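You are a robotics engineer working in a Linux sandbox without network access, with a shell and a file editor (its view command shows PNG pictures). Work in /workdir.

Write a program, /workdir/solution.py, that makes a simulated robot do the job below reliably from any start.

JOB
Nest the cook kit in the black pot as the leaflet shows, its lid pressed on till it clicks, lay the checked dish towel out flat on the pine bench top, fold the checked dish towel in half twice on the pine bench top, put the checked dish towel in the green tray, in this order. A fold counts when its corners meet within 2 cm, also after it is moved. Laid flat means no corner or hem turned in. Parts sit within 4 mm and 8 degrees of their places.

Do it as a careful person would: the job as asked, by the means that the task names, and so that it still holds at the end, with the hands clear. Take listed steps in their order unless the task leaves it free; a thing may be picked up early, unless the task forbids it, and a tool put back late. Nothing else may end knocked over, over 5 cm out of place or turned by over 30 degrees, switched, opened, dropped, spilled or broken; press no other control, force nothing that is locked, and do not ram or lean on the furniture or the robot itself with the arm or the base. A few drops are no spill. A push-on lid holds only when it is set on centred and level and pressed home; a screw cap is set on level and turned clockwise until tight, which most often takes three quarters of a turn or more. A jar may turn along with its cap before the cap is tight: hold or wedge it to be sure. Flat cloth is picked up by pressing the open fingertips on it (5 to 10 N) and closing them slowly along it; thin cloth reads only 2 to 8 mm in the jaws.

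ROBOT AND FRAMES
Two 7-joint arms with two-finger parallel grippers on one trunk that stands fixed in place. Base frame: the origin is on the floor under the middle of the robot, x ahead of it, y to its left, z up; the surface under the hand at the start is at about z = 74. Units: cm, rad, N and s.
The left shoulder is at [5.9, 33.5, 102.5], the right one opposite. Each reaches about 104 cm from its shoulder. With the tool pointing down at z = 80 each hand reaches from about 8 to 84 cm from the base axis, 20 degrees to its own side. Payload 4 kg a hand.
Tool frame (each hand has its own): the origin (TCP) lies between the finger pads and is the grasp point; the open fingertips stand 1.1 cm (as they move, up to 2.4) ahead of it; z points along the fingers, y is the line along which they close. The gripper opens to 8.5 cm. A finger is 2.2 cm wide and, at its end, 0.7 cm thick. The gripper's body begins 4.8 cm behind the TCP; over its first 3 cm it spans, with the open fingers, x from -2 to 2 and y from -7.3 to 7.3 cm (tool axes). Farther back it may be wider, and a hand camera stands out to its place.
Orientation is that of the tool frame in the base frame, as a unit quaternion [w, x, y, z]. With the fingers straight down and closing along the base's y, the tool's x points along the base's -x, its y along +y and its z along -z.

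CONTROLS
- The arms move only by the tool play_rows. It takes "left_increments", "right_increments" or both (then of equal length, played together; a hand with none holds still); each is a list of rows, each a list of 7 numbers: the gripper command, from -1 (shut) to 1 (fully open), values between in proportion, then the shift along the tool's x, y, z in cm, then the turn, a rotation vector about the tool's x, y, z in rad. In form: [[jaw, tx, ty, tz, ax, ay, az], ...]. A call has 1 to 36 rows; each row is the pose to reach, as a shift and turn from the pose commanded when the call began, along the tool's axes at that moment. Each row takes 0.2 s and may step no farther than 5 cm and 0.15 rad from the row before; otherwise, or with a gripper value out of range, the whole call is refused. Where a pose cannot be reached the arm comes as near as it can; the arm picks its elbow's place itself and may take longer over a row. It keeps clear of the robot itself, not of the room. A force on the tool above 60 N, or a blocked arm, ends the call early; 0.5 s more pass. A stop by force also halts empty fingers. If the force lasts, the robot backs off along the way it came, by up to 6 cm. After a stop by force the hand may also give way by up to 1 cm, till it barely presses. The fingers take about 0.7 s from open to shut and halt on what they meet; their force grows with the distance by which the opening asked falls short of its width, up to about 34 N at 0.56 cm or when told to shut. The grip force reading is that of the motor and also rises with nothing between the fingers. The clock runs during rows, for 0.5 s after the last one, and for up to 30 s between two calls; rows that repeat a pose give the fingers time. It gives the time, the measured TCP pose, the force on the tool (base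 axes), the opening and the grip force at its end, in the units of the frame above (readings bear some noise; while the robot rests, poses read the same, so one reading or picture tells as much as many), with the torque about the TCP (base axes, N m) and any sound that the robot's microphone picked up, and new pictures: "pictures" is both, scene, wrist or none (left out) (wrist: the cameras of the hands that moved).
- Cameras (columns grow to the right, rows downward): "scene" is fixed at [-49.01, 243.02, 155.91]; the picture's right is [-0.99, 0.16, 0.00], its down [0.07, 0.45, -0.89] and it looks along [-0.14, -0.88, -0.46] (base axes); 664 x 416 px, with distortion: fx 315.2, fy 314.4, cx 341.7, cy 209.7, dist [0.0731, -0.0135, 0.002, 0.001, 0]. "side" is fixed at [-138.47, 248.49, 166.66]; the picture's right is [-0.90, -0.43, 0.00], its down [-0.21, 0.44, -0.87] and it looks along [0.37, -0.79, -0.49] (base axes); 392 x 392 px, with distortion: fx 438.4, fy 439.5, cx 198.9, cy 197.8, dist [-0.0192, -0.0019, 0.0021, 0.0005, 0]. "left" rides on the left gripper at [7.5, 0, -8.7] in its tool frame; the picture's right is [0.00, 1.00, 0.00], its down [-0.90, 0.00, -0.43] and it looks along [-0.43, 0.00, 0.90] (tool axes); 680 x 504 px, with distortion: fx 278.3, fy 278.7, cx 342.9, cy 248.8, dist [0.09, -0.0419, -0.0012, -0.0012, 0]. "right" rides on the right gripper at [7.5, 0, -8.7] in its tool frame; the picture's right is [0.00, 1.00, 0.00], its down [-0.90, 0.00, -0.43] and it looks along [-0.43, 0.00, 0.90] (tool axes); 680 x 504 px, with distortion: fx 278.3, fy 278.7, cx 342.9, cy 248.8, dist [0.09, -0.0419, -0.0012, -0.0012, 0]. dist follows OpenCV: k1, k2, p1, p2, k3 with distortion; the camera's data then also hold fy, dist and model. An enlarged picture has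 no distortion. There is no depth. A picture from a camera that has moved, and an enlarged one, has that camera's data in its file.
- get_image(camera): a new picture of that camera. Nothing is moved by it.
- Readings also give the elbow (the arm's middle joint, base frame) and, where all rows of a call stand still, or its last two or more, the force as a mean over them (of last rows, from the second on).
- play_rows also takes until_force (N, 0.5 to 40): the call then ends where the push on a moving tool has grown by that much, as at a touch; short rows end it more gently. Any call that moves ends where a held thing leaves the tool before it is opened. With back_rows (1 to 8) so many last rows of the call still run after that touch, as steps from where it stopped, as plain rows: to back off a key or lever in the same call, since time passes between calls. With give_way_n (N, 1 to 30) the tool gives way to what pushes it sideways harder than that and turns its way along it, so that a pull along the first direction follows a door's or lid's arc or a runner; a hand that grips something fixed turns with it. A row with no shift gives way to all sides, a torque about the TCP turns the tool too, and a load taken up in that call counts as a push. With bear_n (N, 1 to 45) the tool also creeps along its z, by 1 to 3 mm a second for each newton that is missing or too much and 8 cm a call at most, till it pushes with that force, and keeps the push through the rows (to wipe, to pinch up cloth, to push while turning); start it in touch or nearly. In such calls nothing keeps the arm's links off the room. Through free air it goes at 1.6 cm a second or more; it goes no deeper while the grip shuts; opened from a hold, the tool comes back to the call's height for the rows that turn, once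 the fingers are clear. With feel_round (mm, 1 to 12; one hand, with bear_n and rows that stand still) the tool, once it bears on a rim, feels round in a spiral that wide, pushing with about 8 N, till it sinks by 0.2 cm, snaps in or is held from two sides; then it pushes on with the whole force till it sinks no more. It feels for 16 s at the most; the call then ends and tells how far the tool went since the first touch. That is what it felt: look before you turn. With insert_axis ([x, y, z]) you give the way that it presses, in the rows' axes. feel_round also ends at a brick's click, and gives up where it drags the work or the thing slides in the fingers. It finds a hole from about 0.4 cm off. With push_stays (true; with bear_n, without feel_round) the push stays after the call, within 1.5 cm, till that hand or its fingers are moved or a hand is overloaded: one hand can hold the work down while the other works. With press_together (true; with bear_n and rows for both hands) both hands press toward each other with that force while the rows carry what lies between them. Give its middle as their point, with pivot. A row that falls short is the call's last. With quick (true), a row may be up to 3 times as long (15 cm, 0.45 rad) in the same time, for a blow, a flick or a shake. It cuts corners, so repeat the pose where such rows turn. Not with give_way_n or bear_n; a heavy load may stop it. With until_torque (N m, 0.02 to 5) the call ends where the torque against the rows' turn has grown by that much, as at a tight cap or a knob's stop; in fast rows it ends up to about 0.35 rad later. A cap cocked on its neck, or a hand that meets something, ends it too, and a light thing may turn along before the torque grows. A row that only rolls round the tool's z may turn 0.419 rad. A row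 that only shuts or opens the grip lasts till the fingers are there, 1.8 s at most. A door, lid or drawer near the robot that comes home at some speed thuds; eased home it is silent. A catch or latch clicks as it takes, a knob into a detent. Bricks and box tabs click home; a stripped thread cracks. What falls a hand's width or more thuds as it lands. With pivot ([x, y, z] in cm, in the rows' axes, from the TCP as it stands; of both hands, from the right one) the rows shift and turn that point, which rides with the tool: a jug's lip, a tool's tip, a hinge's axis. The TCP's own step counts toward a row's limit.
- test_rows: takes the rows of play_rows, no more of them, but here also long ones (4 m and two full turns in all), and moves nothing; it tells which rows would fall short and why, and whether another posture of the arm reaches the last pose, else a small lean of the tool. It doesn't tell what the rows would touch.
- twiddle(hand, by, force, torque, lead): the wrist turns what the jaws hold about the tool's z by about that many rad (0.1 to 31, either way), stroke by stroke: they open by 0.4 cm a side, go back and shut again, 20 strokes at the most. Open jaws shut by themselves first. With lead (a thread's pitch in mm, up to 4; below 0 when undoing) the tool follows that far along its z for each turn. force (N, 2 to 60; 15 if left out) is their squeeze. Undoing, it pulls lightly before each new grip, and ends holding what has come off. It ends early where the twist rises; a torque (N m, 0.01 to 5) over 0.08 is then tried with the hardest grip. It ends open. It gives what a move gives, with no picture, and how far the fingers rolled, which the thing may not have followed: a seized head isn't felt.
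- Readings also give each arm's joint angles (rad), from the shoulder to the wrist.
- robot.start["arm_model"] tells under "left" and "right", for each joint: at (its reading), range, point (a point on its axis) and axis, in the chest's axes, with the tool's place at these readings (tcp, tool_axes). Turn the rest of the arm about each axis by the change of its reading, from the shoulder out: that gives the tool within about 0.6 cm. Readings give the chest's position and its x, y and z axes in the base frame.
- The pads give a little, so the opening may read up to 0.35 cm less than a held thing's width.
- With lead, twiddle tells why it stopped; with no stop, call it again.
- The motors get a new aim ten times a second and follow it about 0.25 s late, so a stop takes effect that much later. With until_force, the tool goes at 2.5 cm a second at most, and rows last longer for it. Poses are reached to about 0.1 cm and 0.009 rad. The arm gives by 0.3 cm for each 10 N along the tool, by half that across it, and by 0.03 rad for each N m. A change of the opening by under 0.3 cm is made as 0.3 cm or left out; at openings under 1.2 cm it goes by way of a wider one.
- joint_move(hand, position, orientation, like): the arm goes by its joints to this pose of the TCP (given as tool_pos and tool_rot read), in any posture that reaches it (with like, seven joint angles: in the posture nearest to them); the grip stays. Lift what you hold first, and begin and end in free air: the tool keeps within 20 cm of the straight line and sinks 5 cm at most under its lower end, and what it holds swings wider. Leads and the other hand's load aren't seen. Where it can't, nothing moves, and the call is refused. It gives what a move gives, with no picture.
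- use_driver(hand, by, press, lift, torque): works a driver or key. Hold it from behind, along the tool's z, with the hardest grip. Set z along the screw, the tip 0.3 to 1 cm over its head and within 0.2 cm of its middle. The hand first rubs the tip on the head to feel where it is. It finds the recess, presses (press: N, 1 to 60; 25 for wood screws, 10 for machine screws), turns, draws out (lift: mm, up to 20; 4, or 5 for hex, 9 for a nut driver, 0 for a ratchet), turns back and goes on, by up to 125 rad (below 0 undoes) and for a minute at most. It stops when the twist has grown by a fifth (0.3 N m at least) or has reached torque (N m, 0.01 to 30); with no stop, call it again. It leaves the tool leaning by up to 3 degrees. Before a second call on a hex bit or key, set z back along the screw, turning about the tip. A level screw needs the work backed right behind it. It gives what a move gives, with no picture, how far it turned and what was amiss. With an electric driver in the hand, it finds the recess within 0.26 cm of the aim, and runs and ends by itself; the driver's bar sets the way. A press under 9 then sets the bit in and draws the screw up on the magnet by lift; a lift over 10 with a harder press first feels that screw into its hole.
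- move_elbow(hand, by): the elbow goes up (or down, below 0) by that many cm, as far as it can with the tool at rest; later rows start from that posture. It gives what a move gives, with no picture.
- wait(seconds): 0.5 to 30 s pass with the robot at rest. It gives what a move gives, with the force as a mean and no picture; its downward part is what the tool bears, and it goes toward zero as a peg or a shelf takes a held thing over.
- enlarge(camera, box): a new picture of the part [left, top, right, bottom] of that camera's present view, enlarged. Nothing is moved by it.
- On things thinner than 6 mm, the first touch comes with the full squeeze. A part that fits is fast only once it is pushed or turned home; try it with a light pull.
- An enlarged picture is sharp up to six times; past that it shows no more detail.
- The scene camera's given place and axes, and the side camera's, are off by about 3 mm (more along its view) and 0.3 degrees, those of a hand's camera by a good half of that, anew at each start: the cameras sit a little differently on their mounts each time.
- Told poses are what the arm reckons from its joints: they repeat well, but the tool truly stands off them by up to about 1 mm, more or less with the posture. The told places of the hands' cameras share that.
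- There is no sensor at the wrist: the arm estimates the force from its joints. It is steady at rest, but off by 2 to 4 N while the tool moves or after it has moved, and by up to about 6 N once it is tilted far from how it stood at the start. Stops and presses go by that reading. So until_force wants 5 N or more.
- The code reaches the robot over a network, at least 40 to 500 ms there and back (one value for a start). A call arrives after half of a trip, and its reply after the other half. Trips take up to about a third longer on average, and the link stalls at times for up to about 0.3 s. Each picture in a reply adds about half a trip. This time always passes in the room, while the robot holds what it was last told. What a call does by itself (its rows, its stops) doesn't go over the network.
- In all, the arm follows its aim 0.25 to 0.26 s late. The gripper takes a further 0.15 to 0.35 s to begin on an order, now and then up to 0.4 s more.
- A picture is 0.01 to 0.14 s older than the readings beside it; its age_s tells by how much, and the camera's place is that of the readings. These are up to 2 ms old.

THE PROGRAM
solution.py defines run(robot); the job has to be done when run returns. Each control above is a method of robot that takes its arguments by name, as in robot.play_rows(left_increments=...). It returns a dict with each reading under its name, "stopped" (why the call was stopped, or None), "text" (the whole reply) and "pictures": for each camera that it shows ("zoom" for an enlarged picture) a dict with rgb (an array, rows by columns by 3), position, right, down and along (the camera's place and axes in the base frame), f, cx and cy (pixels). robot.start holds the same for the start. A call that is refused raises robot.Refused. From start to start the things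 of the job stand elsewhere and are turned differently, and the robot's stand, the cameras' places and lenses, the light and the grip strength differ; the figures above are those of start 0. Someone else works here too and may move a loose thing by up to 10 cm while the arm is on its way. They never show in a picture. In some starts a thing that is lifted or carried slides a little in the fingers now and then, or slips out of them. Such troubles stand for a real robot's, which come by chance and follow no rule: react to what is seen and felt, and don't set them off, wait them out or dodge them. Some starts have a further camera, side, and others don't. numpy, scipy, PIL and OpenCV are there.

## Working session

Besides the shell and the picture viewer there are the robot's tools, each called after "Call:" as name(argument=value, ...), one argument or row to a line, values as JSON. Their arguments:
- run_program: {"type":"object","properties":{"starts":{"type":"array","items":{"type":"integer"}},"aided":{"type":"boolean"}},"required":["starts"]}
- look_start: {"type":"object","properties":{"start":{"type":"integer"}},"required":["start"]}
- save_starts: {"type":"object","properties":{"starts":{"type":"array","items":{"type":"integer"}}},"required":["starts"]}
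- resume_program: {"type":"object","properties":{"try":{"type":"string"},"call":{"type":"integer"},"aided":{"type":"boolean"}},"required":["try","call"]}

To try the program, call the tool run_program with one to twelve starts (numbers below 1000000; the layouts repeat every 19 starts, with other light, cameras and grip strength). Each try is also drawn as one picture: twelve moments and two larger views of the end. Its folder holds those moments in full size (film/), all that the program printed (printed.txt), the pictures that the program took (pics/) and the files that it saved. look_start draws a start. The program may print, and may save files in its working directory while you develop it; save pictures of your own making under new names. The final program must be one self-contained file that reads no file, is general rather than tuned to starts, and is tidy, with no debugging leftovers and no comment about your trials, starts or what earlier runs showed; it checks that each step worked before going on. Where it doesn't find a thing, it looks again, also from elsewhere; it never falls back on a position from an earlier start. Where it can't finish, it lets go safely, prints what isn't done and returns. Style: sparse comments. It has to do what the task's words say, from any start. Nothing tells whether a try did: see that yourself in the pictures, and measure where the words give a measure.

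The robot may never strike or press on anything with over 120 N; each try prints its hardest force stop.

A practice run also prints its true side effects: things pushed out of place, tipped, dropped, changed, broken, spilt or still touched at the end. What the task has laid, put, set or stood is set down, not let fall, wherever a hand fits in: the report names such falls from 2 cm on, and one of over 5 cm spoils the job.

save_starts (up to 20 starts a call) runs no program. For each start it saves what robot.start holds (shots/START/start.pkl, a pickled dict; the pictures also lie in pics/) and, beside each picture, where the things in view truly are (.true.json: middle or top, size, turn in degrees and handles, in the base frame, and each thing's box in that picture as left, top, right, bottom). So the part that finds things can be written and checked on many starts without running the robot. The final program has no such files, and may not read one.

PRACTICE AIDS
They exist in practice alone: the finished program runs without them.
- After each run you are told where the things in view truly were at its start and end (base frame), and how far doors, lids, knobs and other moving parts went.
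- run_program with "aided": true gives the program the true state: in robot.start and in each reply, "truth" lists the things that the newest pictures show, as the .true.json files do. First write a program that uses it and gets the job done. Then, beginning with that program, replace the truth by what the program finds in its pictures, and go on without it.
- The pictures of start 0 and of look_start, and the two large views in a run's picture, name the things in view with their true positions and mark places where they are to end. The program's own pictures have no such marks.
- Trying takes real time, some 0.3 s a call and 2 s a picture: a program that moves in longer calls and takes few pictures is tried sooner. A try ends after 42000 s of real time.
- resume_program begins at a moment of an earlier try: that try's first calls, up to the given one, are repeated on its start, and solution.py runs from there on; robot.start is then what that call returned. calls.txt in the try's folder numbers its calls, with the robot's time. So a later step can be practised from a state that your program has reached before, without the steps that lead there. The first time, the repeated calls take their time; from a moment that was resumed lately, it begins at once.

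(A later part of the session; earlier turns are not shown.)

```bash
cd /workdir && cat src/d_cloth.py src/e_hands.py src/f_bench.py
```

```text
# ---------------------------------------------------------------- seeing the towel

PITCH = 3.96
CHECKS = np.array([9, 11])
SIZE = CHECKS * PITCH
WHITE, PALE, DARK = 0.3, 0.75, 1.04

# A corner: its tip, the directions of its short and its long hem, and how unlike a flat corner it looks.
Corner = namedtuple('Corner', 'tip hems flaw')


def weave(along, over):
    """The towel's blueness at a place measured from a crossing, along and across the dark stripe."""
    pale, dark = (ramp(abs(wrap(distance, 0.0, PITCH)), 0.8, 0.35) for distance in (along, over))
    return WHITE + np.maximum(pale * (PALE - WHITE), dark * (DARK - WHITE))


def widened(grid, mask, radius):
    return ndimage.distance_transform_edt(~mask) * grid.cell <= radius


class Cloth:
    """What a picture shows of the towel, taken as lying on the bench."""

    def __init__(self, view, pine, low, high, gap=OPEN, z=BENCH + 0.3):
        self.grid = grid = Grid(low, high, 0.2)
        points = grid.points(z)
        colours, seen = view.sample(points)
        self.seen = seen & view.past_fingers(points, gap)
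        tint = tints(colours, pine)
        self.blue = np.clip(tint[..., BLUE] - tint[..., RED], 0, DARK) * ramp(tint[..., BLUE], -0.1, 0.05) * self.seen
        self.stripes = ndimage.binary_opening((self.blue > 0.55) & (tint[..., BLUE] > 0.3), iterations=1)
        labels, count = ndimage.label(~widened(grid, ~widened(grid, self.stripes, 2.4), 2.4))
        sizes = np.bincount(labels[self.stripes], minlength=count + 2)[1:]
        self.mask = ndimage.binary_fill_holes(labels == sizes.argmax() + 1)
        self.area = self.mask.sum() * grid.cell ** 2
        self.points = grid.xy[self.mask]

    def best_matches(self, scores, floor, spacing):
        """Places, layer numbers and values of the local best of a stack of score maps."""
        best, which = scores.max(0), scores.argmax(0)
        peaks = (best == ndimage.maximum_filter(best, int(spacing / self.grid.cell))) & (best > floor)
        return zip(self.grid.xy[peaks], which[peaks], best[peaks])

    def crossings(self):
        """Places where two stripes cross flat, and the dark stripe's direction at each."""
        offsets, weight = self.grid.disc(1.7)
        mean = correlate(self.blue, weight)
        spread = np.sqrt(np.maximum(correlate(self.blue ** 2, weight) - mean ** 2, 0.02))
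        angles, scores = np.arange(30) * np.pi / 30, []
        for angle in angles:
            pattern = weave(offsets @ heading(angle), offsets @ across(heading(angle)))
            pattern -= (pattern * weight).sum()
            scores.append(correlate(self.blue, pattern * weight / np.sqrt((pattern ** 2 * weight).sum())) / spread)
        found = list(self.best_matches(np.array(scores) * self.mask, 0.78, 4.6))
        return np.reshape([xy for xy, _, _ in found], (-1, 2)), [heading(angles[k]) for _, k, _ in found]

    def lattice(self):
        """The largest unbroken patch of crossings, as an array of places by column and row (nan: none)."""
        places, ways = self.crossings()
        free, best = set(range(len(places))), {(0, 0): vec(np.nan, np.nan)}
        while free:
            first = free.pop()
            patch, queue = {(0, 0): places[first]}, [((0, 0), ways[first])]
            for cell, way in queue:
                for step in ((1, 0), (-1, 0), (0, 1), (0, -1)):
                    onward = step[0] * way + step[1] * across(way)
                    offsets = places - patch[cell]
                    misses = np.hypot((offsets @ onward - PITCH + 0.3) / 1.1, offsets @ across(onward) / 1.2)
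                    k, there = misses.argmin(), (cell[0] + step[0], cell[1] + step[1])
                    if misses[k] < 1 and k in free and there not in patch and abs(ways[k] @ way) > 0.85:
                        free.remove(k)
                        patch[there] = places[k]
                        queue.append((there, ways[k] * np.sign(ways[k] @ way)))
            best = max(best, patch, key=len)
        cells = np.array(list(best)) - np.min(list(best), axis=0)
        lattice = np.full((*(cells.max(0) + 1), 2), np.nan)
        lattice[tuple(cells.T)] = list(best.values())
        return lattice

    def corners(self):
        """The corners that lie fairly flat with bare bench beside them, best first."""
        offsets, _ = self.grid.disc(5.6)
        shapes, flaws = [], []
        for angle in np.arange(48) * np.pi / 24:
            ways = heading(angle), across(heading(angle))
            a, b = offsets @ ways[0], offsets @ ways[1]
            inside = ramp(np.minimum(a, b) + PITCH / 2, -0.2, 0.2)
            weight = np.maximum(abs(a + 0.1), abs(b + 0.1)) < 2.9
            beside = (abs(np.minimum(a, b) + 3.4) < 0.6) & (np.maximum(a, b) < 3.5)
            weight = weight / weight.sum()
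            energy = correlate(self.blue ** 2, weight)
            clutter = correlate(self.stripes | ~self.seen, beside / beside.sum())
            for hems, pattern in ((ways, weave(a, b) * inside), (ways[::-1], weave(b, a) * inside)):
                error = energy - 2 * correlate(self.blue, weight * pattern) + (weight * pattern ** 2).sum()
                flaws.append(np.sqrt(np.maximum(error, 0)) + clutter)
                shapes.append(hems)
        found = [Corner(xy - PITCH / 2 * (shapes[k][0] + shapes[k][1]), shapes[k], -float(score))
                 for xy, k, score in self.best_matches(-np.array(flaws) - ~self.mask, -0.25, 8.0)]
        return sorted(found, key=lambda corner: corner.flaw)

    def short_stubs(self, lattice):
        """How many stripes end short of where the hem should be."""
        count = 0
        for rows in (lattice, lattice[::-1], lattice.swapaxes(0, 1), lattice.swapaxes(0, 1)[::-1]):
            outer = np.where(np.isnan(rows[0]), 2 * rows[1] - rows[2], rows[0])
            inner = np.where(np.isnan(rows[1]), (outer + rows[2]) / 2, rows[1])
            for end, before in zip(outer[1:-1], inner[1:-1]):
                way = unit(end - before)
                spots = end + 1.4 * way + np.outer([-0.4, 0.0, 0.4], across(way))
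                count += not (np.isfinite(spots).all() and self.grid.read(self.blue, spots).max() > 0.5)
        return count

    def faults(self, lattice):
        """How many crossings and stripe ends of the flat towel are missing, and its worst corner's flaw."""
        if lattice.shape[:2] != tuple(CHECKS):
            return np.inf, 1.0
        flaws = [corner.flaw for corner in sheet_corners(lattice, self.corners())]
        log('  faults', np.isnan(lattice[..., 0]).sum(), self.short_stubs(lattice), flaws)
        return np.isnan(lattice[..., 0]).sum() + 2 * self.short_stubs(lattice), max(flaws)

    def jut(self, rows):
        """How far any layer's stripes reach past the hem that belongs to the first of these rows of crossings."""
        steps, reaches = np.arange(0.8, 6.0, 0.05), []
        for end, before in zip(rows[0], rows[1]):
            if np.isfinite(end + before).all():
                way = unit(end - before)
                spots = end + steps[:, None, None] * way + np.outer(np.linspace(-1.5, 1.5, 13), across(way))
                blue = self.grid.read(self.blue, spots).max(1)
                reaches.append(steps[blue > (WHITE + blue[0]) / 2].max(initial=0.0))
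        return float(np.median(reaches or [0.0])) + 0.12 - PITCH / 2

    def fan(self, corner):
        """How far any layer sticks out past this corner of the top one, against each of its hems."""
        steps, reaches = np.arange(-1.5, 4.0, 0.05), []
        for inward, along in (corner.hems, corner.hems[::-1]):
            spots = corner.tip - steps[:, None, None] * inward + np.outer(np.linspace(-2, 2.5, 24), along)
            covered = (self.grid.read(self.blue, spots) > 0.6 * WHITE).sum(1) >= 3
            reaches.append(steps[np.argmin(covered) if not covered.all() else -1])
        return vec(*reaches)

    def shift_from(self, earlier, place):
        """How far the cloth round this place has moved since an earlier picture, or None if it is unlike."""
        offsets = np.moveaxis(np.mgrid[-30:31, -30:31], 0, -1) * 0.2
        shared = self.grid.read(self.seen, place + offsets) > 0.99
        now = self.grid.read(blur(self.blue, 1.5), place + offsets)[shared]
        before = blur(earlier.blue, 1.0)
        best = np.zeros(2)
        for step in (0.25, 0.04):
            shifts = best + np.moveaxis(np.mgrid[-5:6, -5:6], 0, -1).reshape(-1, 2) * step
            scores = [np.nan_to_num(np.corrcoef(now, earlier.grid.read(before, place + offsets[shared] - shift))[0, 1])
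                      for shift in shifts]
            best = shifts[np.argmax(scores)]
        log('  shift', best, max(scores))
        return best if max(scores) > 0.6 else None

    def innermost(self):
        return self.grid.peak(ndimage.distance_transform_edt(self.mask))[0]

    def outline(self):
        """The smallest rectangle round the cloth: its middle, the way of its shorter sides, and its sides."""
        middle, sides, degrees = cv2.minAreaRect(self.points.astype(np.float32))
        angle = np.radians(degrees) + np.pi / 2 * (sides[1] < sides[0])
        return vec(*middle), heading(wrap(angle, 0.0, np.pi)), np.sort(sides)


def sheet_fit(lattice, cell, reach=0.8):
    """The place of a lattice cell and the steps along columns and rows there, from the crossings round it."""
    cells = np.argwhere(np.isfinite(lattice[..., 0]))
    weight = np.exp(-np.linalg.norm(cells - cell, axis=1) / reach)[:, None]
    terms = np.column_stack([np.ones(len(cells)), cells - cell])
    return np.linalg.lstsq(terms * weight, lattice[tuple(cells.T)] * weight, rcond=None)[0]


def facing(lattice):
    """The lattice of a folded towel with its columns from left to right and its rows from near to far."""
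    if min(lattice.shape[:2]) < 2:
        return lattice
    _, right, onward = sheet_fit(lattice, np.array(lattice.shape[:2]) / 2)
    return lattice[::-1 if right[1] > 0 else 1, ::-1 if onward[0] < 0 else 1]


def sheet_corners(lattice, found):
    """The corners of a whole lattice: as found where they lie flat, else where they belong."""
    corners = []
    for signs in ((1, 1), (1, -1), (-1, 1), (-1, -1)):
        place, *steps = sheet_fit(lattice, np.where(np.array(signs) > 0, 0, CHECKS - 1))
        hems = tuple(sign * unit(step) for sign, step in zip(signs, steps))
        missing = np.isnan(lattice[::signs[0], ::signs[1], 0][:2, :2])
        spare = Corner(place - PITCH / 2 * (hems[0] + hems[1]), hems, 0.25 + 0.06 * missing.sum())
        near = [corner for corner in found if norm(corner.tip - spare.tip) < 2 and not missing[0, 0]]
        corners.append(near[0] if near else spare)
    return corners


def upper_corner(lattice, found):
    """The farthest corner of the layer that lies on top, or None if too little of that shows."""
    if np.isfinite(lattice[..., 0]).sum() < 8 or min(lattice.shape[:2]) < 2:
        return None
    place, *steps = sheet_fit(lattice, np.unravel_index(np.nanargmax(lattice[..., 0]), lattice.shape[:2]))
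    hems = tuple(-np.sign(step[0]) * unit(step) for step in steps)
    spare = Corner(place - PITCH / 2 * (hems[0] + hems[1]), hems, 0.25)
    return next((corner for corner in found if norm(corner.tip - spare.tip) < 5), spare)


# ---------------------------------------------------------------- handling cloth

# Two pinches on a level line: its middle, its direction from the right hand to the left, and its length.
Line = namedtuple('Line', 'middle angle span')


class Upset(Exception):
    """The cloth has moved, was missed or has slipped."""


def tip_pose(hand, tip, yaw, gap, lean=(0.0, 0.0)):
    """The pose that has the fingertips at this place, leaning further if it must to reach."""
    pose = Pose(tip, yaw, gap, lean)
    for _ in range(2):
        pose = within_reach(hand, pose.but(p=tip - pose.matrix[:, 2] * tip_ahead(gap), lean=lean))
    return pose.but(p=tip - pose.matrix[:, 2] * tip_ahead(gap))


def finger_pose(lower_tip, yaw, gap, lean):
    """The leaning pose that has the tip of the lower finger at this place."""
    pose = Pose(lower_tip, yaw, gap, lean)
    _, closing, ahead = pose.matrix.T
    return pose.but(p=lower_tip + closing * np.sign(closing[2]) * gap / 2 - ahead * tip_ahead(gap))


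def pinch_pose(hand, place, yaw, gap, obstacles, slack=0.7, lean=0.0):
    """The nearest pose to this one that keeps both fingertips level on the bench; None if there is none."""
    choices = [(more, turn) for more in np.arange(-12, 13) * 0.05 for turn in np.linspace(-slack, slack, 15)]
    for more, turn in sorted(choices, key=lambda pair: abs(pair[0]) + abs(pair[1])):
        pose = Pose(at(place, BENCH + 0.2), yaw + turn, gap, (lean + more) * heading(yaw + turn))
        pose = pose.but(p=pose.p + vec(0, 0, 1.1 * abs(np.sin(lean + more))) - pose.matrix[:, 2] * tip_ahead(gap))
        if reachable(hand, pose) and clearance(pose, obstacles) > 0.8:
            return pose
    return None


def least_twisted(hand, angle, stations):
    """This angle or its opposite, whichever winds the wrist less at the stations (place, turn by then)."""
    return min((angle, angle + np.pi), key=lambda yaw: max(twist(hand, xy, yaw + turn) for xy, turn in stations))


class Fingers:
    """Pinches, carries and lays cloth."""

    def __init__(self, arms):
        self.arms = arms

    def tip(self, hand):
        pose = self.arms.pose(hand)
        return pose.p + pose.matrix[:, 2] * tip_ahead(self.arms.width(hand))

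    def holding(self, hand):
        return self.arms.gap[hand] == 0 and self.arms.width(hand) > 0.08

    def stroke(self, hands, gap, press, rows):
        """Open or close steadily with the fingertips pressed on the bench."""
        paths = {}
        for hand in hands:
            here = self.arms.pose(hand)
            paths[hand] = [here.but(p=here.p - here.matrix[:, 2] * (tip_ahead(now) - tip_ahead(here.gap)), gap=now)
                           for now in [*np.linspace(here.gap, gap, rows + 1)[1:], gap]]
        self.arms.play(paths, bear_n=press)
        self.arms.gap.update(dict.fromkeys(hands, gap))

    def press(self, poses, force):
        """Set the fingertips down on the cloth."""
        arms = self.arms
        arms.both({hand: within_reach(hand, pose.shifted(z=3)) for hand, pose in poses.items()})
        arms.both({hand: pose.shifted(z=0.2) for hand, pose in poses.items()}, step=0.5, until_force=force + 4)
        arms.play({hand: [arms.pose(hand).but(gap=pose.gap)] * 7 for hand, pose in poses.items()}, bear_n=force)

    def pinch(self, poses, press, thinnest=0.165, thickest=0.62):
        """Press the open fingertips on the cloth and close them along it; returns the hands that hold."""
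        arms, hands = self.arms, list(poses)
        self.press(poses, press)
        self.stroke(hands, 0.0, press, 10)
        arms.both({hand: arms.pose(hand).shifted(z=0.4) for hand in hands})
        for _ in range(4):
            log('  pinched', *['%s %.2f/%.0f' % (hand[0], arms.width(hand), arms.squeeze(hand)) for hand in hands])
            weak = [hand for hand in hands if self.holding(hand) and (arms.squeeze(hand) < 15 or arms.width(hand) > thickest)]
            if not weak:
                break
            arms.jaws(weak, [max(arms.width(hand) for hand in weak) + 0.4, 0.0, 0.0])
        return [hand for hand in hands if self.holding(hand) and arms.width(hand) > thinnest]

    def spread(self, hands, gap, wipes=None):
        """Let go on the bench, smoothing out what was pinched up, and lift the hands."""
        arms = self.arms
        arms.jaws(hands, [0.0] * 4, bear_n=3)
        self.stroke(hands, gap, 3, 6)
        if wipes:
            arms.both({hand: arms.pose(hand).shifted(*wipes[hand]) for hand in hands}, step=0.5, bear_n=3)
        self.withdraw(hands)

    def withdraw(self, hands, rise=9.0):
        self.arms.both({hand: within_reach(hand, self.arms.pose(hand).shifted(z=rise)) for hand in hands}, step=2.5)

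    def line(self):
        left, right = self.tip('left'), self.tip('right')
        return Line((left + right) / 2, wrap(angle_of(left - right), np.pi / 2), norm((left - right)[:2]))

    def check(self, hands, stopped):
        if not all(self.holding(hand) for hand in hands) or stopped and 'force on the tool changed' not in stopped:
            raise Upset(stopped)

    def lead(self, hand, *tips, turn=0.0, step=4.0):
        """Move one pinch through these places."""
        yaw = self.arms.pose(hand).yaw + turn
        self.check([hand], self.arms.move(hand, *[tip_pose(hand, tip, yaw, self.arms.gap[hand]) for tip in tips], step=step))

    def carry(self, *lines, step=3.0, **options):
        """Move both pinches through these lines; the hands turn with the line."""
        here = self.line()
        start = {hand: self.arms.pose(hand) for hand in HANDS}
        turns = {hand: start[hand].yaw - here.angle for hand in HANDS}
        slope = self.tip('left')[2] - here.middle[2]
        paths = {hand: [] for hand in HANDS}
        for goal in lines:
            swing = abs(goal.angle - here.angle)
            length = norm(goal.middle - here.middle) + (swing * here.span + abs(goal.span - here.span)) / 2
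            count = int(np.ceil(max((length + abs(slope)) / step, swing / 0.09, 1)))
            for t in np.arange(1, count + 1) / count:
                middle, angle, span = (a + (b - a) * t for a, b in zip(here, goal))
                for hand in HANDS:
                    tip = middle + SIDE[hand] * at(heading(angle) * span / 2, slope * (1 - t))
                    lean = self.splay(hand, angle, span, tip[2])
                    paths[hand].append(tip_pose(hand, tip, angle + turns[hand], self.arms.gap[hand], lean))
            here, slope = goal, 0.0
        stopped = self.arms.play(paths, **options)
        self.check(HANDS, stopped)
        return stopped

    @staticmethod
    def splay(hand, angle, span, z=BENCH):
        """The lean that keeps two arms apart when their pinches are close, or raised one behind the other."""
        close = heading(angle) * 0.2 * ramp(span, 24, 19)
        behind = vec(0, 0.25) * np.cos(angle) ** 2 * ramp(z - BENCH, 5, 16)
        return -SIDE[hand] * (close + behind)

    def stretch(self, limit):
        """Draw the hands apart until the cloth between them is taut; returns their distance."""
        if self.carry(self.line()._replace(span=limit), step=0.5, until_force=7):
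            self.carry(self.line()._replace(span=self.line().span - 0.9))
        return self.line().span


# ---------------------------------------------------------------- the bench and the tray

TRAY_SIDE, TRAY_RIM, TRAY_FLOOR = 29.0, BENCH + 3.0, BENCH + 0.4
LANE = 54.0

Tray = namedtuple('Tray', 'centre turn')


def find_tray(view, pine):
    """The middle and turn of what the picture shows of the green tray, and whether that is all of it."""
    grid = Grid((5, -105), (95, 10), 0.2)
    colours, seen = view.sample(grid.points(TRAY_RIM))
    tint = tints(colours, pine)
    green = seen & (tint[..., BLUE] < -0.08) & (tint[..., RED] < -0.22)
    labels, _ = ndimage.label(ndimage.binary_opening(green, iterations=2))
    cells = grid.xy[labels == np.bincount(labels[labels > 0], minlength=2)[1:].argmax() + 1]
    if len(cells) * grid.cell ** 2 < 100:
        return None, False
    centre, sides, degrees = cv2.minAreaRect(cells.astype(np.float32))
    log('  tray', centre, sides, wrap(degrees, 0, 90), 'true', TRUTH.get('camp tray', {}).get('top'), TRUTH.get('camp tray', {}).get('yaw'))
    tray = Tray(vec(*centre), wrap(np.radians(degrees), 0.0, np.pi / 2))
    return tray, max(abs(side - TRAY_SIDE) for side in sides) < 1.6


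def brightening(view, pine, grid, axis):
    """The change of lightness across each line of the grid, as a median along the line."""
    colours, seen = view.sample(grid.points(BENCH))
    light = np.where(seen, tints(colours, pine)[..., LIGHT], np.nan)
    change = np.roll(light, -3, axis) - np.roll(light, 3, axis)
    profile = np.median(np.nan_to_num(change), axis=1 - axis)
    profile[:3] = profile[-3:] = 0
    return ndimage.uniform_filter1d(profile, 3)


class Bench:
    """Knows the free part of the bench top, and slides the tray out of it and back."""

    def __init__(self, arms, pot, left_pine):
        self.arms, self.pot = arms, pot
        self.pine = {'left': left_pine}
        self.edge = self.board = self.tray = self.home = None

    def place(self, out, right):
        """A place given from the bench's near edge and from the kit board's right edge."""
        return vec(self.edge + out, self.board - right)

    def look(self, hand, target, height, yaw=np.pi):
        self.arms.travel(hand, aimed_pose(hand, target, height, yaw), 92)
        view = self.arms.look(hand)
        self.pine.setdefault(hand, pine_colour(view))
        return view

    def survey(self):
        """Find the bench's near edge and the board's right edge."""
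        for target in (vec(40, -16), vec(34, -6), vec(46, -24)):
            view = self.look('right', self.pot * vec(0, 1) + target, 126)
            grid = Grid((12, self.pot[1] - 40), (42, self.pot[1] - 4), 0.25)
            rise = brightening(view, self.pine['right'], grid, 0)
            self.edge = grid.xy[np.flatnonzero(rise > 0.2).max(initial=3) - 3, 0, 0]
            grid = Grid((self.edge + 6, self.pot[1] - 26), (self.edge + 30, self.pot[1] + 10), 0.25)
            fall = -brightening(view, self.pine['right'], grid, 1)
            self.board = grid.xy[0, np.argmax(fall > 0.6 * fall.max()) + 3, 1]
            log('bench', self.edge, self.board, rise.max(), fall.max(), 'pot says', self.pot - vec(30.3, 6.8))
            if rise.max() > 0.2 and fall.max() > 0.13:
                return
        raise Failed('the free part of the bench is not found')

    def locate_tray(self, guess):
        for offset in ((0, 0), (0, 0), (0, 0), (0, -12), (0, 0), (6, 12), (0, 0)):
            aim = guess + offset
            tray, whole = find_tray(self.look('right', aim, 126), self.pine['right'])
            if whole and norm(tray.centre - aim) < 7:
                return tray
            guess = tray.centre if tray else guess
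        raise Failed('the tray is not found')

    @staticmethod
    def rim_grip(tray, gap):
        """The right hand's pose astride the middle of the tray's left rim."""
        rim = tray.centre + across(heading(tray.turn)) * (TRAY_SIDE / 2 - 0.2)
        return Pose(at(rim, TRAY_RIM - 1.6 + tip_ahead(0.0)), tray.turn + np.pi, gap)

    def slide_tray(self, goal):
        """Take the tray by its rim and slide it to the goal."""
        arms = self.arms
        for _ in range(6):
            self.tray = tray = self.locate_tray(self.tray.centre)
            if norm(tray.centre - goal.centre) < 1.5 and abs(tray.turn - goal.turn) < 0.08:
                return
            grip = self.rim_grip(tray, 3.0)
            arms.travel('right', within_reach('right', grip.shifted(z=3)), 88)
            if not arms.move('right', within_reach('right', grip), step=0.5, until_force=7):
                arms.jaws(['right'], [0.0] * 2)
                log('  rim', arms.width('right'), arms.squeeze('right'))
                if 0.12 < arms.width('right') < 1.0:
                    self.home = self.home or tray
                    stages = [Tray(tray.centre + (goal.centre - tray.centre) * vec(min(2 * t, 1), t),
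                                   tray.turn + (goal.turn - tray.turn) * t) for t in (0.5, 1.0)]
                    arms.move('right', *[within_reach('right', self.rim_grip(stage, 0.0)) for stage in stages], step=1.5)
                    self.tray = goal
                arms.jaws(['right'], [1.6] * 2)
            arms.move('right', within_reach('right', arms.pose('right').shifted(z=8)))
        raise Failed('the tray does not slide')

    def bring_tray(self, right):
        """Set the tray square and in easy reach, its left rim this far from the board."""
        self.tray = self.tray or Tray(self.place(20, 55), 0.0)
        self.slide_tray(Tray(vec(max(45.0, self.edge + 15), self.board - right - TRAY_SIDE / 2), 0.0))

    def return_tray(self):
        if self.home:
            self.slide_tray(self.home)
```

```bash
cd /workdir && sed -n 1,330p src/g_towel.py
```

```text
# ---------------------------------------------------------------- the towel

# A pinch: where, the way its ridge runs, the opening, the hand's places and turns later on
# (None: the camera points against the ridge's way), how far it may turn to fit, and its lean along the ridge.
Pinch = namedtuple('Pinch', 'place ridge gap stations slack lean', defaults=[(), 0.7, 0.0])


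class Towel:
    """Lays the towel flat in the lane between the kit board and the tray, folds it and puts it away."""

    INSET, SKEW, OVERHANG, BITE = 3.0, 0.2, 3.0, 2.2
    MENDABLE = 15
    PATIENCE = 3600.0

    def __init__(self, arms, bench):
        self.arms, self.bench, self.fingers = arms, bench, Fingers(arms)
        self.place = bench.place
        self.left_limit = min(bench.board, 4.0)
        self.random = np.random.default_rng(0)
        self.calibrated = False
        self.layers, self.loose = 1, None
        self.lane_clear = False
        self.lays, self.pulls, self.hems_tried = 0, 0, []
        self.fewest_faults, self.bunched = self.MENDABLE, False
        self.obstacles = [(bench.pot, LID.radius, BOARD + LID.seat + 1.0), (bench.pot, 1.5, BOARD + 10.0)]

    # ------------------------------------------------------------ looking

    def cloth(self, hand, view, around=None, reach=9):
        low, high = (self.place(-4, LANE + 10), self.place(56, -6)) if around is None else (around - reach, around + reach)
        return Cloth(view, self.bench.pine[hand], low, high, self.arms.width(hand),
                     BENCH + 0.25 * self.layers)

    def park(self):
        self.arms.travel('left', within_reach('left', Pose(at(self.place(14, -18), 104), 2.4, OPEN)), 96)

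    def look(self, target=None, height=130):
        """The towel from above, with both hands free."""
        self.park()
        target = self.place(25, 24) if target is None else target
        cloth = self.cloth('right', self.bench.look('right', target, height))
        towel(TAG[0])
        return cloth

    def calibrate(self, hand, place):
        """Find a camera's mounting error from two opposite views of the flat towel."""
        views = []
        for turn in (-np.pi / 2, np.pi / 2):
            self.arms.travel(hand, within_reach(hand, Pose(at(place, BENCH + 11), easy_yaw(hand, place) + turn, OPEN)), 85)
            views.append(self.cloth(hand, self.arms.look(hand), place))
        shift = views[1].shift_from(views[0], place)
        if shift is not None and norm(shift) < 1.2:
            self.arms.mount[hand] -= self.arms.matrix(hand).T @ at(shift / 2, 0)

    def get_ready(self, hand):
        """Bring a free hand to its side of the lane, with the arm in its plain posture."""
        pose = within_reach(hand, Pose(at(self.place(18, 26 - 26 * SIDE[hand]), 100), np.pi, OPEN))
        self.arms.travel(hand, pose, 96)
        self.arms.square_up(hand, pose)

    def prepare_fold(self):
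        for hand in HANDS[::-1]:
            if not self.calibrated:
                self.calibrate(hand, self.place(18, 26 - 12 * SIDE[hand]))
                self.fingers.withdraw([hand], 12)
            self.get_ready(hand)
        self.calibrated = True
        log('mounts', self.arms.mount['left'], self.arms.mount['right'])

    def in_lane(self, places, margin=2.5):
        out, right = (np.asarray(places) - self.place(0, 0)).T * vec(1, -1).reshape(2, *[1] * (np.ndim(places) - 1))
        return (out > margin - 0.5) & (out < 50 - margin) & (right > margin) & (right < LANE - margin)

    # ------------------------------------------------------------ taking hold

    def pose_for(self, hand, pinch):
        yaw = pinch.ridge
        if pinch.stations is not None:
            yaw = least_twisted(hand, yaw, [(pinch.place, 0.0), *pinch.stations])
        lean = pinch.lean * np.cos(yaw - pinch.ridge)
        return pinch_pose(hand, pinch.place, yaw, pinch.gap, self.obstacles, pinch.slack, lean)

    def poses_for(self, pinches):
        poses = {hand: self.pose_for(hand, pinch) for hand, pinch in pinches.items()}
        if any(pose is None for pose in poses.values()):
            raise Upset('out of reach')
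        return poses

    def approach(self, poses):
        """Bring the open hands over their poses."""
        high = {hand: pose.shifted(z=16) for hand, pose in poses.items()}
        if len(poses) == 2:
            angle = angle_of(poses['left'].p - poses['right'].p)
            high = {hand: pose.but(lean=pose.lean + self.fingers.splay(hand, angle, 30, pose.p[2])) for hand, pose in high.items()}
        self.arms.both({hand: within_reach(hand, pose) for hand, pose in high.items()},
                       {hand: within_reach(hand, pose.shifted(z=8)) for hand, pose in poses.items()})

    def aim(self, cloth, pinches, flat=True):
        """Go over the pinches and correct them from there; raises Upset if the cloth has moved meanwhile."""
        poses = self.poses_for(pinches)
        self.approach(poses)
        for hand, pinch in pinches.items():
            near = self.cloth(hand, self.arms.look(hand), pinch.place)
            shift = near.shift_from(cloth, pinch.place) if flat else np.zeros(2)
            if shift is None or near.grid.read(widened(near.grid, near.mask, 1.5), pinch.place[None])[0] < 0.5:
                raise Upset('moved')
            poses[hand] = poses[hand].shifted(*shift)
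        aimed(poses)
        return poses

    def take(self, cloth, pinches, flat=True):
        """Pinch the cloth as it was seen."""
        poses = self.aim(cloth, pinches, flat)
        inward = {hand: 0.6 * heading(pinch.ridge) * (pinch.stations is not None) for hand, pinch in pinches.items()}
        for attempt in range(3):
            for hand in self.fingers.pinch(poses, 9 + attempt):
                del poses[hand]
            if not poses:
                return
            gap = max(pose.gap for pose in poses.values())
            self.fingers.spread(list(poses), gap)
            poses = {hand: pose.shifted(*inward[hand]).but(gap=gap + 0.6) for hand, pose in poses.items()}
        raise Upset('missed')

    def corner_pinch(self, corner, stations=()):
        inward = unit(corner.hems[0] + corner.hems[1])
        return Pinch(corner.tip + self.INSET * inward, angle_of(inward), 4.0, stations)

    def tip_pinch(self, cloth, outward, stations=()):
        """A pinch at the cloth's farthest tip this way."""
        points = cloth.points[self.in_lane(cloth.points, 1.0)]
        if len(points) < 200:
            raise Upset('not in view')
        tip = points[np.argmax(points @ outward)]
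        inward = unit(points[np.linalg.norm(points - tip, axis=1) < 7].mean(0) - tip)
        return Pinch(tip + 2.6 * inward, angle_of(inward), 5.0, stations)

    def put_down(self):
        """Lay whatever is still held in the lane, and free both hands."""
        arms, fingers = self.arms, self.fingers
        holders = [hand for hand in HANDS if fingers.holding(hand)]
        if holders and max(fingers.tip(hand)[2] for hand in holders) < BENCH + 2:
            fingers.spread(holders, 4.0)
            holders = []
        for hand in HANDS:
            if hand not in holders[-1:]:
                arms.jaws([hand], [OPEN])
                arms.travel(hand, within_reach(hand, Pose(at(self.place(18, 26 - 44 * SIDE[hand]), 108), np.pi, OPEN)), 96)
        for hand in holders[-1:]:
            start, end = self.place(28, 24 + 10 * SIDE[hand]), self.place(20, 24 - 10 * SIDE[hand])
            yaw = arms.pose(hand).yaw
            tips = at(fingers.tip(hand), 116), at(start, 122), at(end, BENCH + 8), at(end, BENCH + 2)
            for tip in tips:
                arms.move(hand, tip_pose(hand, tip, yaw, 0.0))
            arms.jaws([hand], [5.0] * 2)
            fingers.withdraw([hand], 14)

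    # ------------------------------------------------------------ laying it flat

    def hand_over(self, holder):
        """Trail the hanging towel across the bench, take its last tip with the other hand, and stretch it."""
        arms, fingers, side = self.arms, self.fingers, SIDE[holder]
        other = HANDS[holder == 'left']
        arms.travel(other, within_reach(other, Pose(at(self.place(22, 24 + 40 * side), 112), np.pi, OPEN)), 96)
        start, end = self.place(15, 24 + 8 * side), self.place(15, 23 - 33 * side)
        turn = wrap(np.pi / 2 - arms.pose(holder).yaw, 0.0, np.pi)
        if twist(holder, end, arms.pose(holder).yaw + turn) > 2.5:
            turn = 0.0
        fingers.lead(holder, at(fingers.tip(holder) * 0.5 + at(start, 0) * 0.5, 108), at(start, 127), turn=turn)
        arms.pause(0.8)
        fingers.lead(holder, at((start + end) / 2, 103), at(end, 96), step=2.5)
        TAG[0] = 'tip'
        cloth = self.cloth(other, self.bench.look(other, self.place(16, 26), 108))
        towel('tip')
        self.take(cloth, {other: self.tip_pinch(cloth, vec(0, -side))}, flat=False)
        fingers.carry(Line(at(self.place(20, 25.5), 108), np.pi / 2, 27.0))
        span = fingers.stretch(norm(SIZE) - 6.5)
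        log('span', span)
        return span

    def shake_out(self, cloth):
        """From any heap: get two opposite corners, then two neighbouring ones, and lay the towel by those."""
        arms, fingers = self.arms, self.fingers
        corners = [corner for corner in cloth.corners() if self.in_lane(corner.tip) and corner.flaw < 0.15]
        # Where layers lie together, a corner would bring them all up; the middle gives only the top one.
        pinches = [Pinch(cloth.innermost(), np.pi, 4.0)] if self.bunched else []
        pinches += [self.corner_pinch(corner) for corner in corners]
        pinches += [self.tip_pinch(cloth, heading(angle)) for angle in np.pi / 2 + self.random.normal(0, 0.4) + np.arange(6)]
        pinches = [pinch for pinch in pinches if self.pose_for('left', pinch) is not None]
        if not pinches:
            raise Upset('out of reach')
        arms.travel('right', within_reach('right', Pose(at(self.place(22, 64), 112), np.pi, OPEN)), 96)
        self.take(cloth, {'left': pinches[0]}, flat=False)
        self.bunched = True
        span = self.hand_over('left')
        self.bunched = False
        for freed, holder in (HANDS, HANDS[::-1]):
            if span < 45:
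                fingers.carry(fingers.line()._replace(span=26.0))
                arms.jaws([freed], [5.0] * 2)
                span = self.hand_over(holder)
        if span < 45:
            self.lay(1, 1)
            return
        fingers.carry(Line(at(self.place(40, 25.5), 107), np.pi / 2, span - 0.5))
        arms.pause(0.8)
        fingers.carry(*[Line(at(self.place(out, 25.5), z), np.pi / 2, span - 0.5) for out, z in ((22, 87), (7, 79))], step=2.5)
        arms.jaws(['left'], [5.0] * 2)
        fingers.withdraw(['left'], 14)
        TAG[0] = 'tips'
        cloth = self.cloth('left', self.bench.look('left', self.place(26, 24), 112))
        towel('tips')
        held, stations = fingers.tip('right')[:2], [(self.place(0, 6), 0.7), (self.place(36, 6), 0.7)]
        corner = upper_corner(cloth.lattice(), cloth.corners())
        if corner is None or corner.tip[0] < held[0] + 10 or not self.in_lane(corner.tip):
            raise Upset('no free corner')
        log('  tips', corner.flaw)
        self.take(cloth, {'left': self.corner_pinch(corner, stations)})
        self.lay(np.argmax(np.array(corner.hems) @ (held - corner.tip)), 1)

    def lay(self, hem, way):
        """Hang the towel from the held hem and draw it onto the bench, away from the robot (way 1) or toward it."""
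        fingers = self.fingers
        right, depth = 5.3 + SIZE[hem] / 2, SIZE[1 - hem]

        def line(out, rise, span):
            return Line(at(self.place(out, right), BENCH + rise), np.pi / 2, span)

        fingers.carry(line(24, depth - 6, min(fingers.line().span, SIZE[hem] - 9)))
        span = fingers.stretch(SIZE[hem] - 6.3)
        log('  lay', hem, way, span)
        if way > 0:
            end = depth + 1 - 4.0 * (hem == 0)
            fingers.carry(line(12, depth + 2, span), line(-4, depth + 2, span), line(-4, depth - 7, span))
        else:
            end = 6.0
            fingers.carry(line(36, depth + 2, span), line(48, depth + 1, span))
            self.arms.pause(1.0)
        fingers.carry(line(end - 9 * way, 8, span), line(end + 0.5 * way, 3.5, span), line(end - 1.2 * way, 0.6, span + 0.3), step=2.0)
        fingers.spread(HANDS, 4.3, {hand: (3.3 * way, 2.2 * SIDE[hand]) for hand in HANDS})
        laid(hem, way)

    def best_hem(self, corners):
        """The two neighbouring corners to lay the towel by: (hem, way, pinches), or None."""
        options = []
        for a, b in permutations(corners, 2):
            for hem in (0, 1):
                along, length = unit(b.tip - a.tip), norm(b.tip - a.tip)
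                inward = a.hems[1 - hem] + b.hems[1 - hem]
                if min(a.hems[hem] @ along, -b.hems[hem] @ along) < 0.8 or norm(inward) < 1.4 \
                        or not 0.72 < length / SIZE[hem] < 1.06:
                    continue
                way, turn = np.sign(across(along) @ -inward), wrap(np.pi / 2 - angle_of(-along))
                stations = [(self.place(out, 6), turn) for out in (0, 40)], [(self.place(out, 38), turn) for out in (0, 40)]
                pinches = {hand: self.corner_pinch(*pair) for hand, pair in zip(HANDS, zip((a, b), stations))}
                if abs(turn) < (2.0 if way > 0 else 1.0) and all(
                        self.in_lane(pinch.place, 2.0) and self.pose_for(hand, pinch) for hand, pinch in pinches.items()):
                    cost = a.flaw + b.flaw + 0.03 * abs(turn) + 0.25 * (way < 0) - 0.03 * hem + self.random.normal(0, 0.02)
                    cost += 0.1 * (hem in self.hems_tried[-1:])
                    options.append((cost, hem, way, pinches))
        return min(options, key=lambda option: option[0])[1:] if options else None

    def lay_out(self, cloth, lattice):
        self.lays, self.pulls, self.fewest_faults = self.lays + 1, 0, self.MENDABLE
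        corners = cloth.corners()
        if lattice.shape[:2] == tuple(CHECKS):
            corners = sheet_corners(lattice, corners)
        choice = self.best_hem(corners) if len(self.hems_tried) < 4 and np.isfinite(lattice[..., 0]).sum() > 50 else None
        if choice:
            self.hems_tried.append(choice[0])
            self.take(cloth, choice[2])
            self.lay(*choice[:2])
        else:
            self.hems_tried.clear()
            self.shake_out(cloth)

    @staticmethod
    def diagonals(lattice):
        """The ends of the shorter diagonal of the flat towel, and by how much it is shorter."""
        ends = [sheet_fit(lattice, cell * (CHECKS - 1))[0] for cell in np.array([(0, 0), (1, 1), (0, 1), (1, 0)])]
        short, long = sorted((ends[:2], ends[2:]), key=lambda pair: norm(pair[0] - pair[1]))
        return short, norm(long[0] - long[1]) - norm(short[0] - short[1])

    def stroke_apart(self, strokes, gap):
        """Press lightly on two opposite corners, and stroke each from its place by its shift."""
        arms = self.arms
        if not self.in_lane([place + shift for place, shift in strokes], 1.8).all():
            raise Upset('out of reach')
        strokes = dict(zip(HANDS, sorted(strokes, key=lambda stroke: -stroke[0][1])))
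        poses = self.poses_for({hand: Pinch(place, angle_of(shift), gap, (), 1.2) for hand, (place, shift) in strokes.items()})
        self.approach(poses)
        self.fingers.press(poses, 3)
        arms.both({hand: arms.pose(hand).shifted(*shift) for hand, (_, shift) in strokes.items()}, step=0.3, bear_n=3)
        self.fingers.withdraw(HANDS)

    def pull_square(self, lattice):
        """Stroke the skewed towel outward along its shorter diagonal."""
        (a, b), lack = self.diagonals(lattice)
        log('RESULT square', lack)
        self.stroke_apart([(end - 2.7 * way, (0.3 + 0.5 * lack) * way) for end, way in ((a, unit(a - b)), (b, unit(b - a)))], 2.0)

    def pull_pleat(self, cloth, lattice):
        """Stroke the worst corner out to where it belongs, while the opposite one is held."""
        worst = np.argmax([corner.flaw for corner in sheet_corners(lattice, cloth.corners())])
        cell = np.array(divmod(worst, 2)) * (CHECKS - 1)
        goal, opposite = (sheet_fit(lattice, end, 20.0)[0] for end in (cell, CHECKS - 1 - cell))
        way = unit(goal - opposite)
        reach = cloth.points @ way
        place = cloth.points[reach > reach.max() - 2.4].mean(0)
        log('RESULT pleat', place, goal - place)
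        self.stroke_apart([(place, goal + 1.8 * way - place), (opposite + 2.7 * way, -0.2 * way)], 1.0)

    # ------------------------------------------------------------ folding

    def line_pinches(self, ends, gap):
        """Pinches at the two ends of a line, both ridges along it."""
        left, right = sorted(ends, key=lambda end: -end @ heading(0.75 * np.pi))
        ridge, span = angle_of(left - right), norm(left - right)
        return {hand: Pinch(end, ridge, gap, None, 0.15, float(self.fingers.splay(hand, 0.0, span)[0]))
                for hand, end in zip(HANDS, (left, right))}

    def flatten_crease(self, hand, onward):
        """Let go of a standing crease and tip it over."""
        self.arms.jaws([hand], [2.0] * 2)
        self.arms.move(hand, self.arms.pose(hand).shifted(*onward * 2.6), step=0.7)
        self.fingers.withdraw([hand])

    def fold_first(self, cloth, lattice):
```

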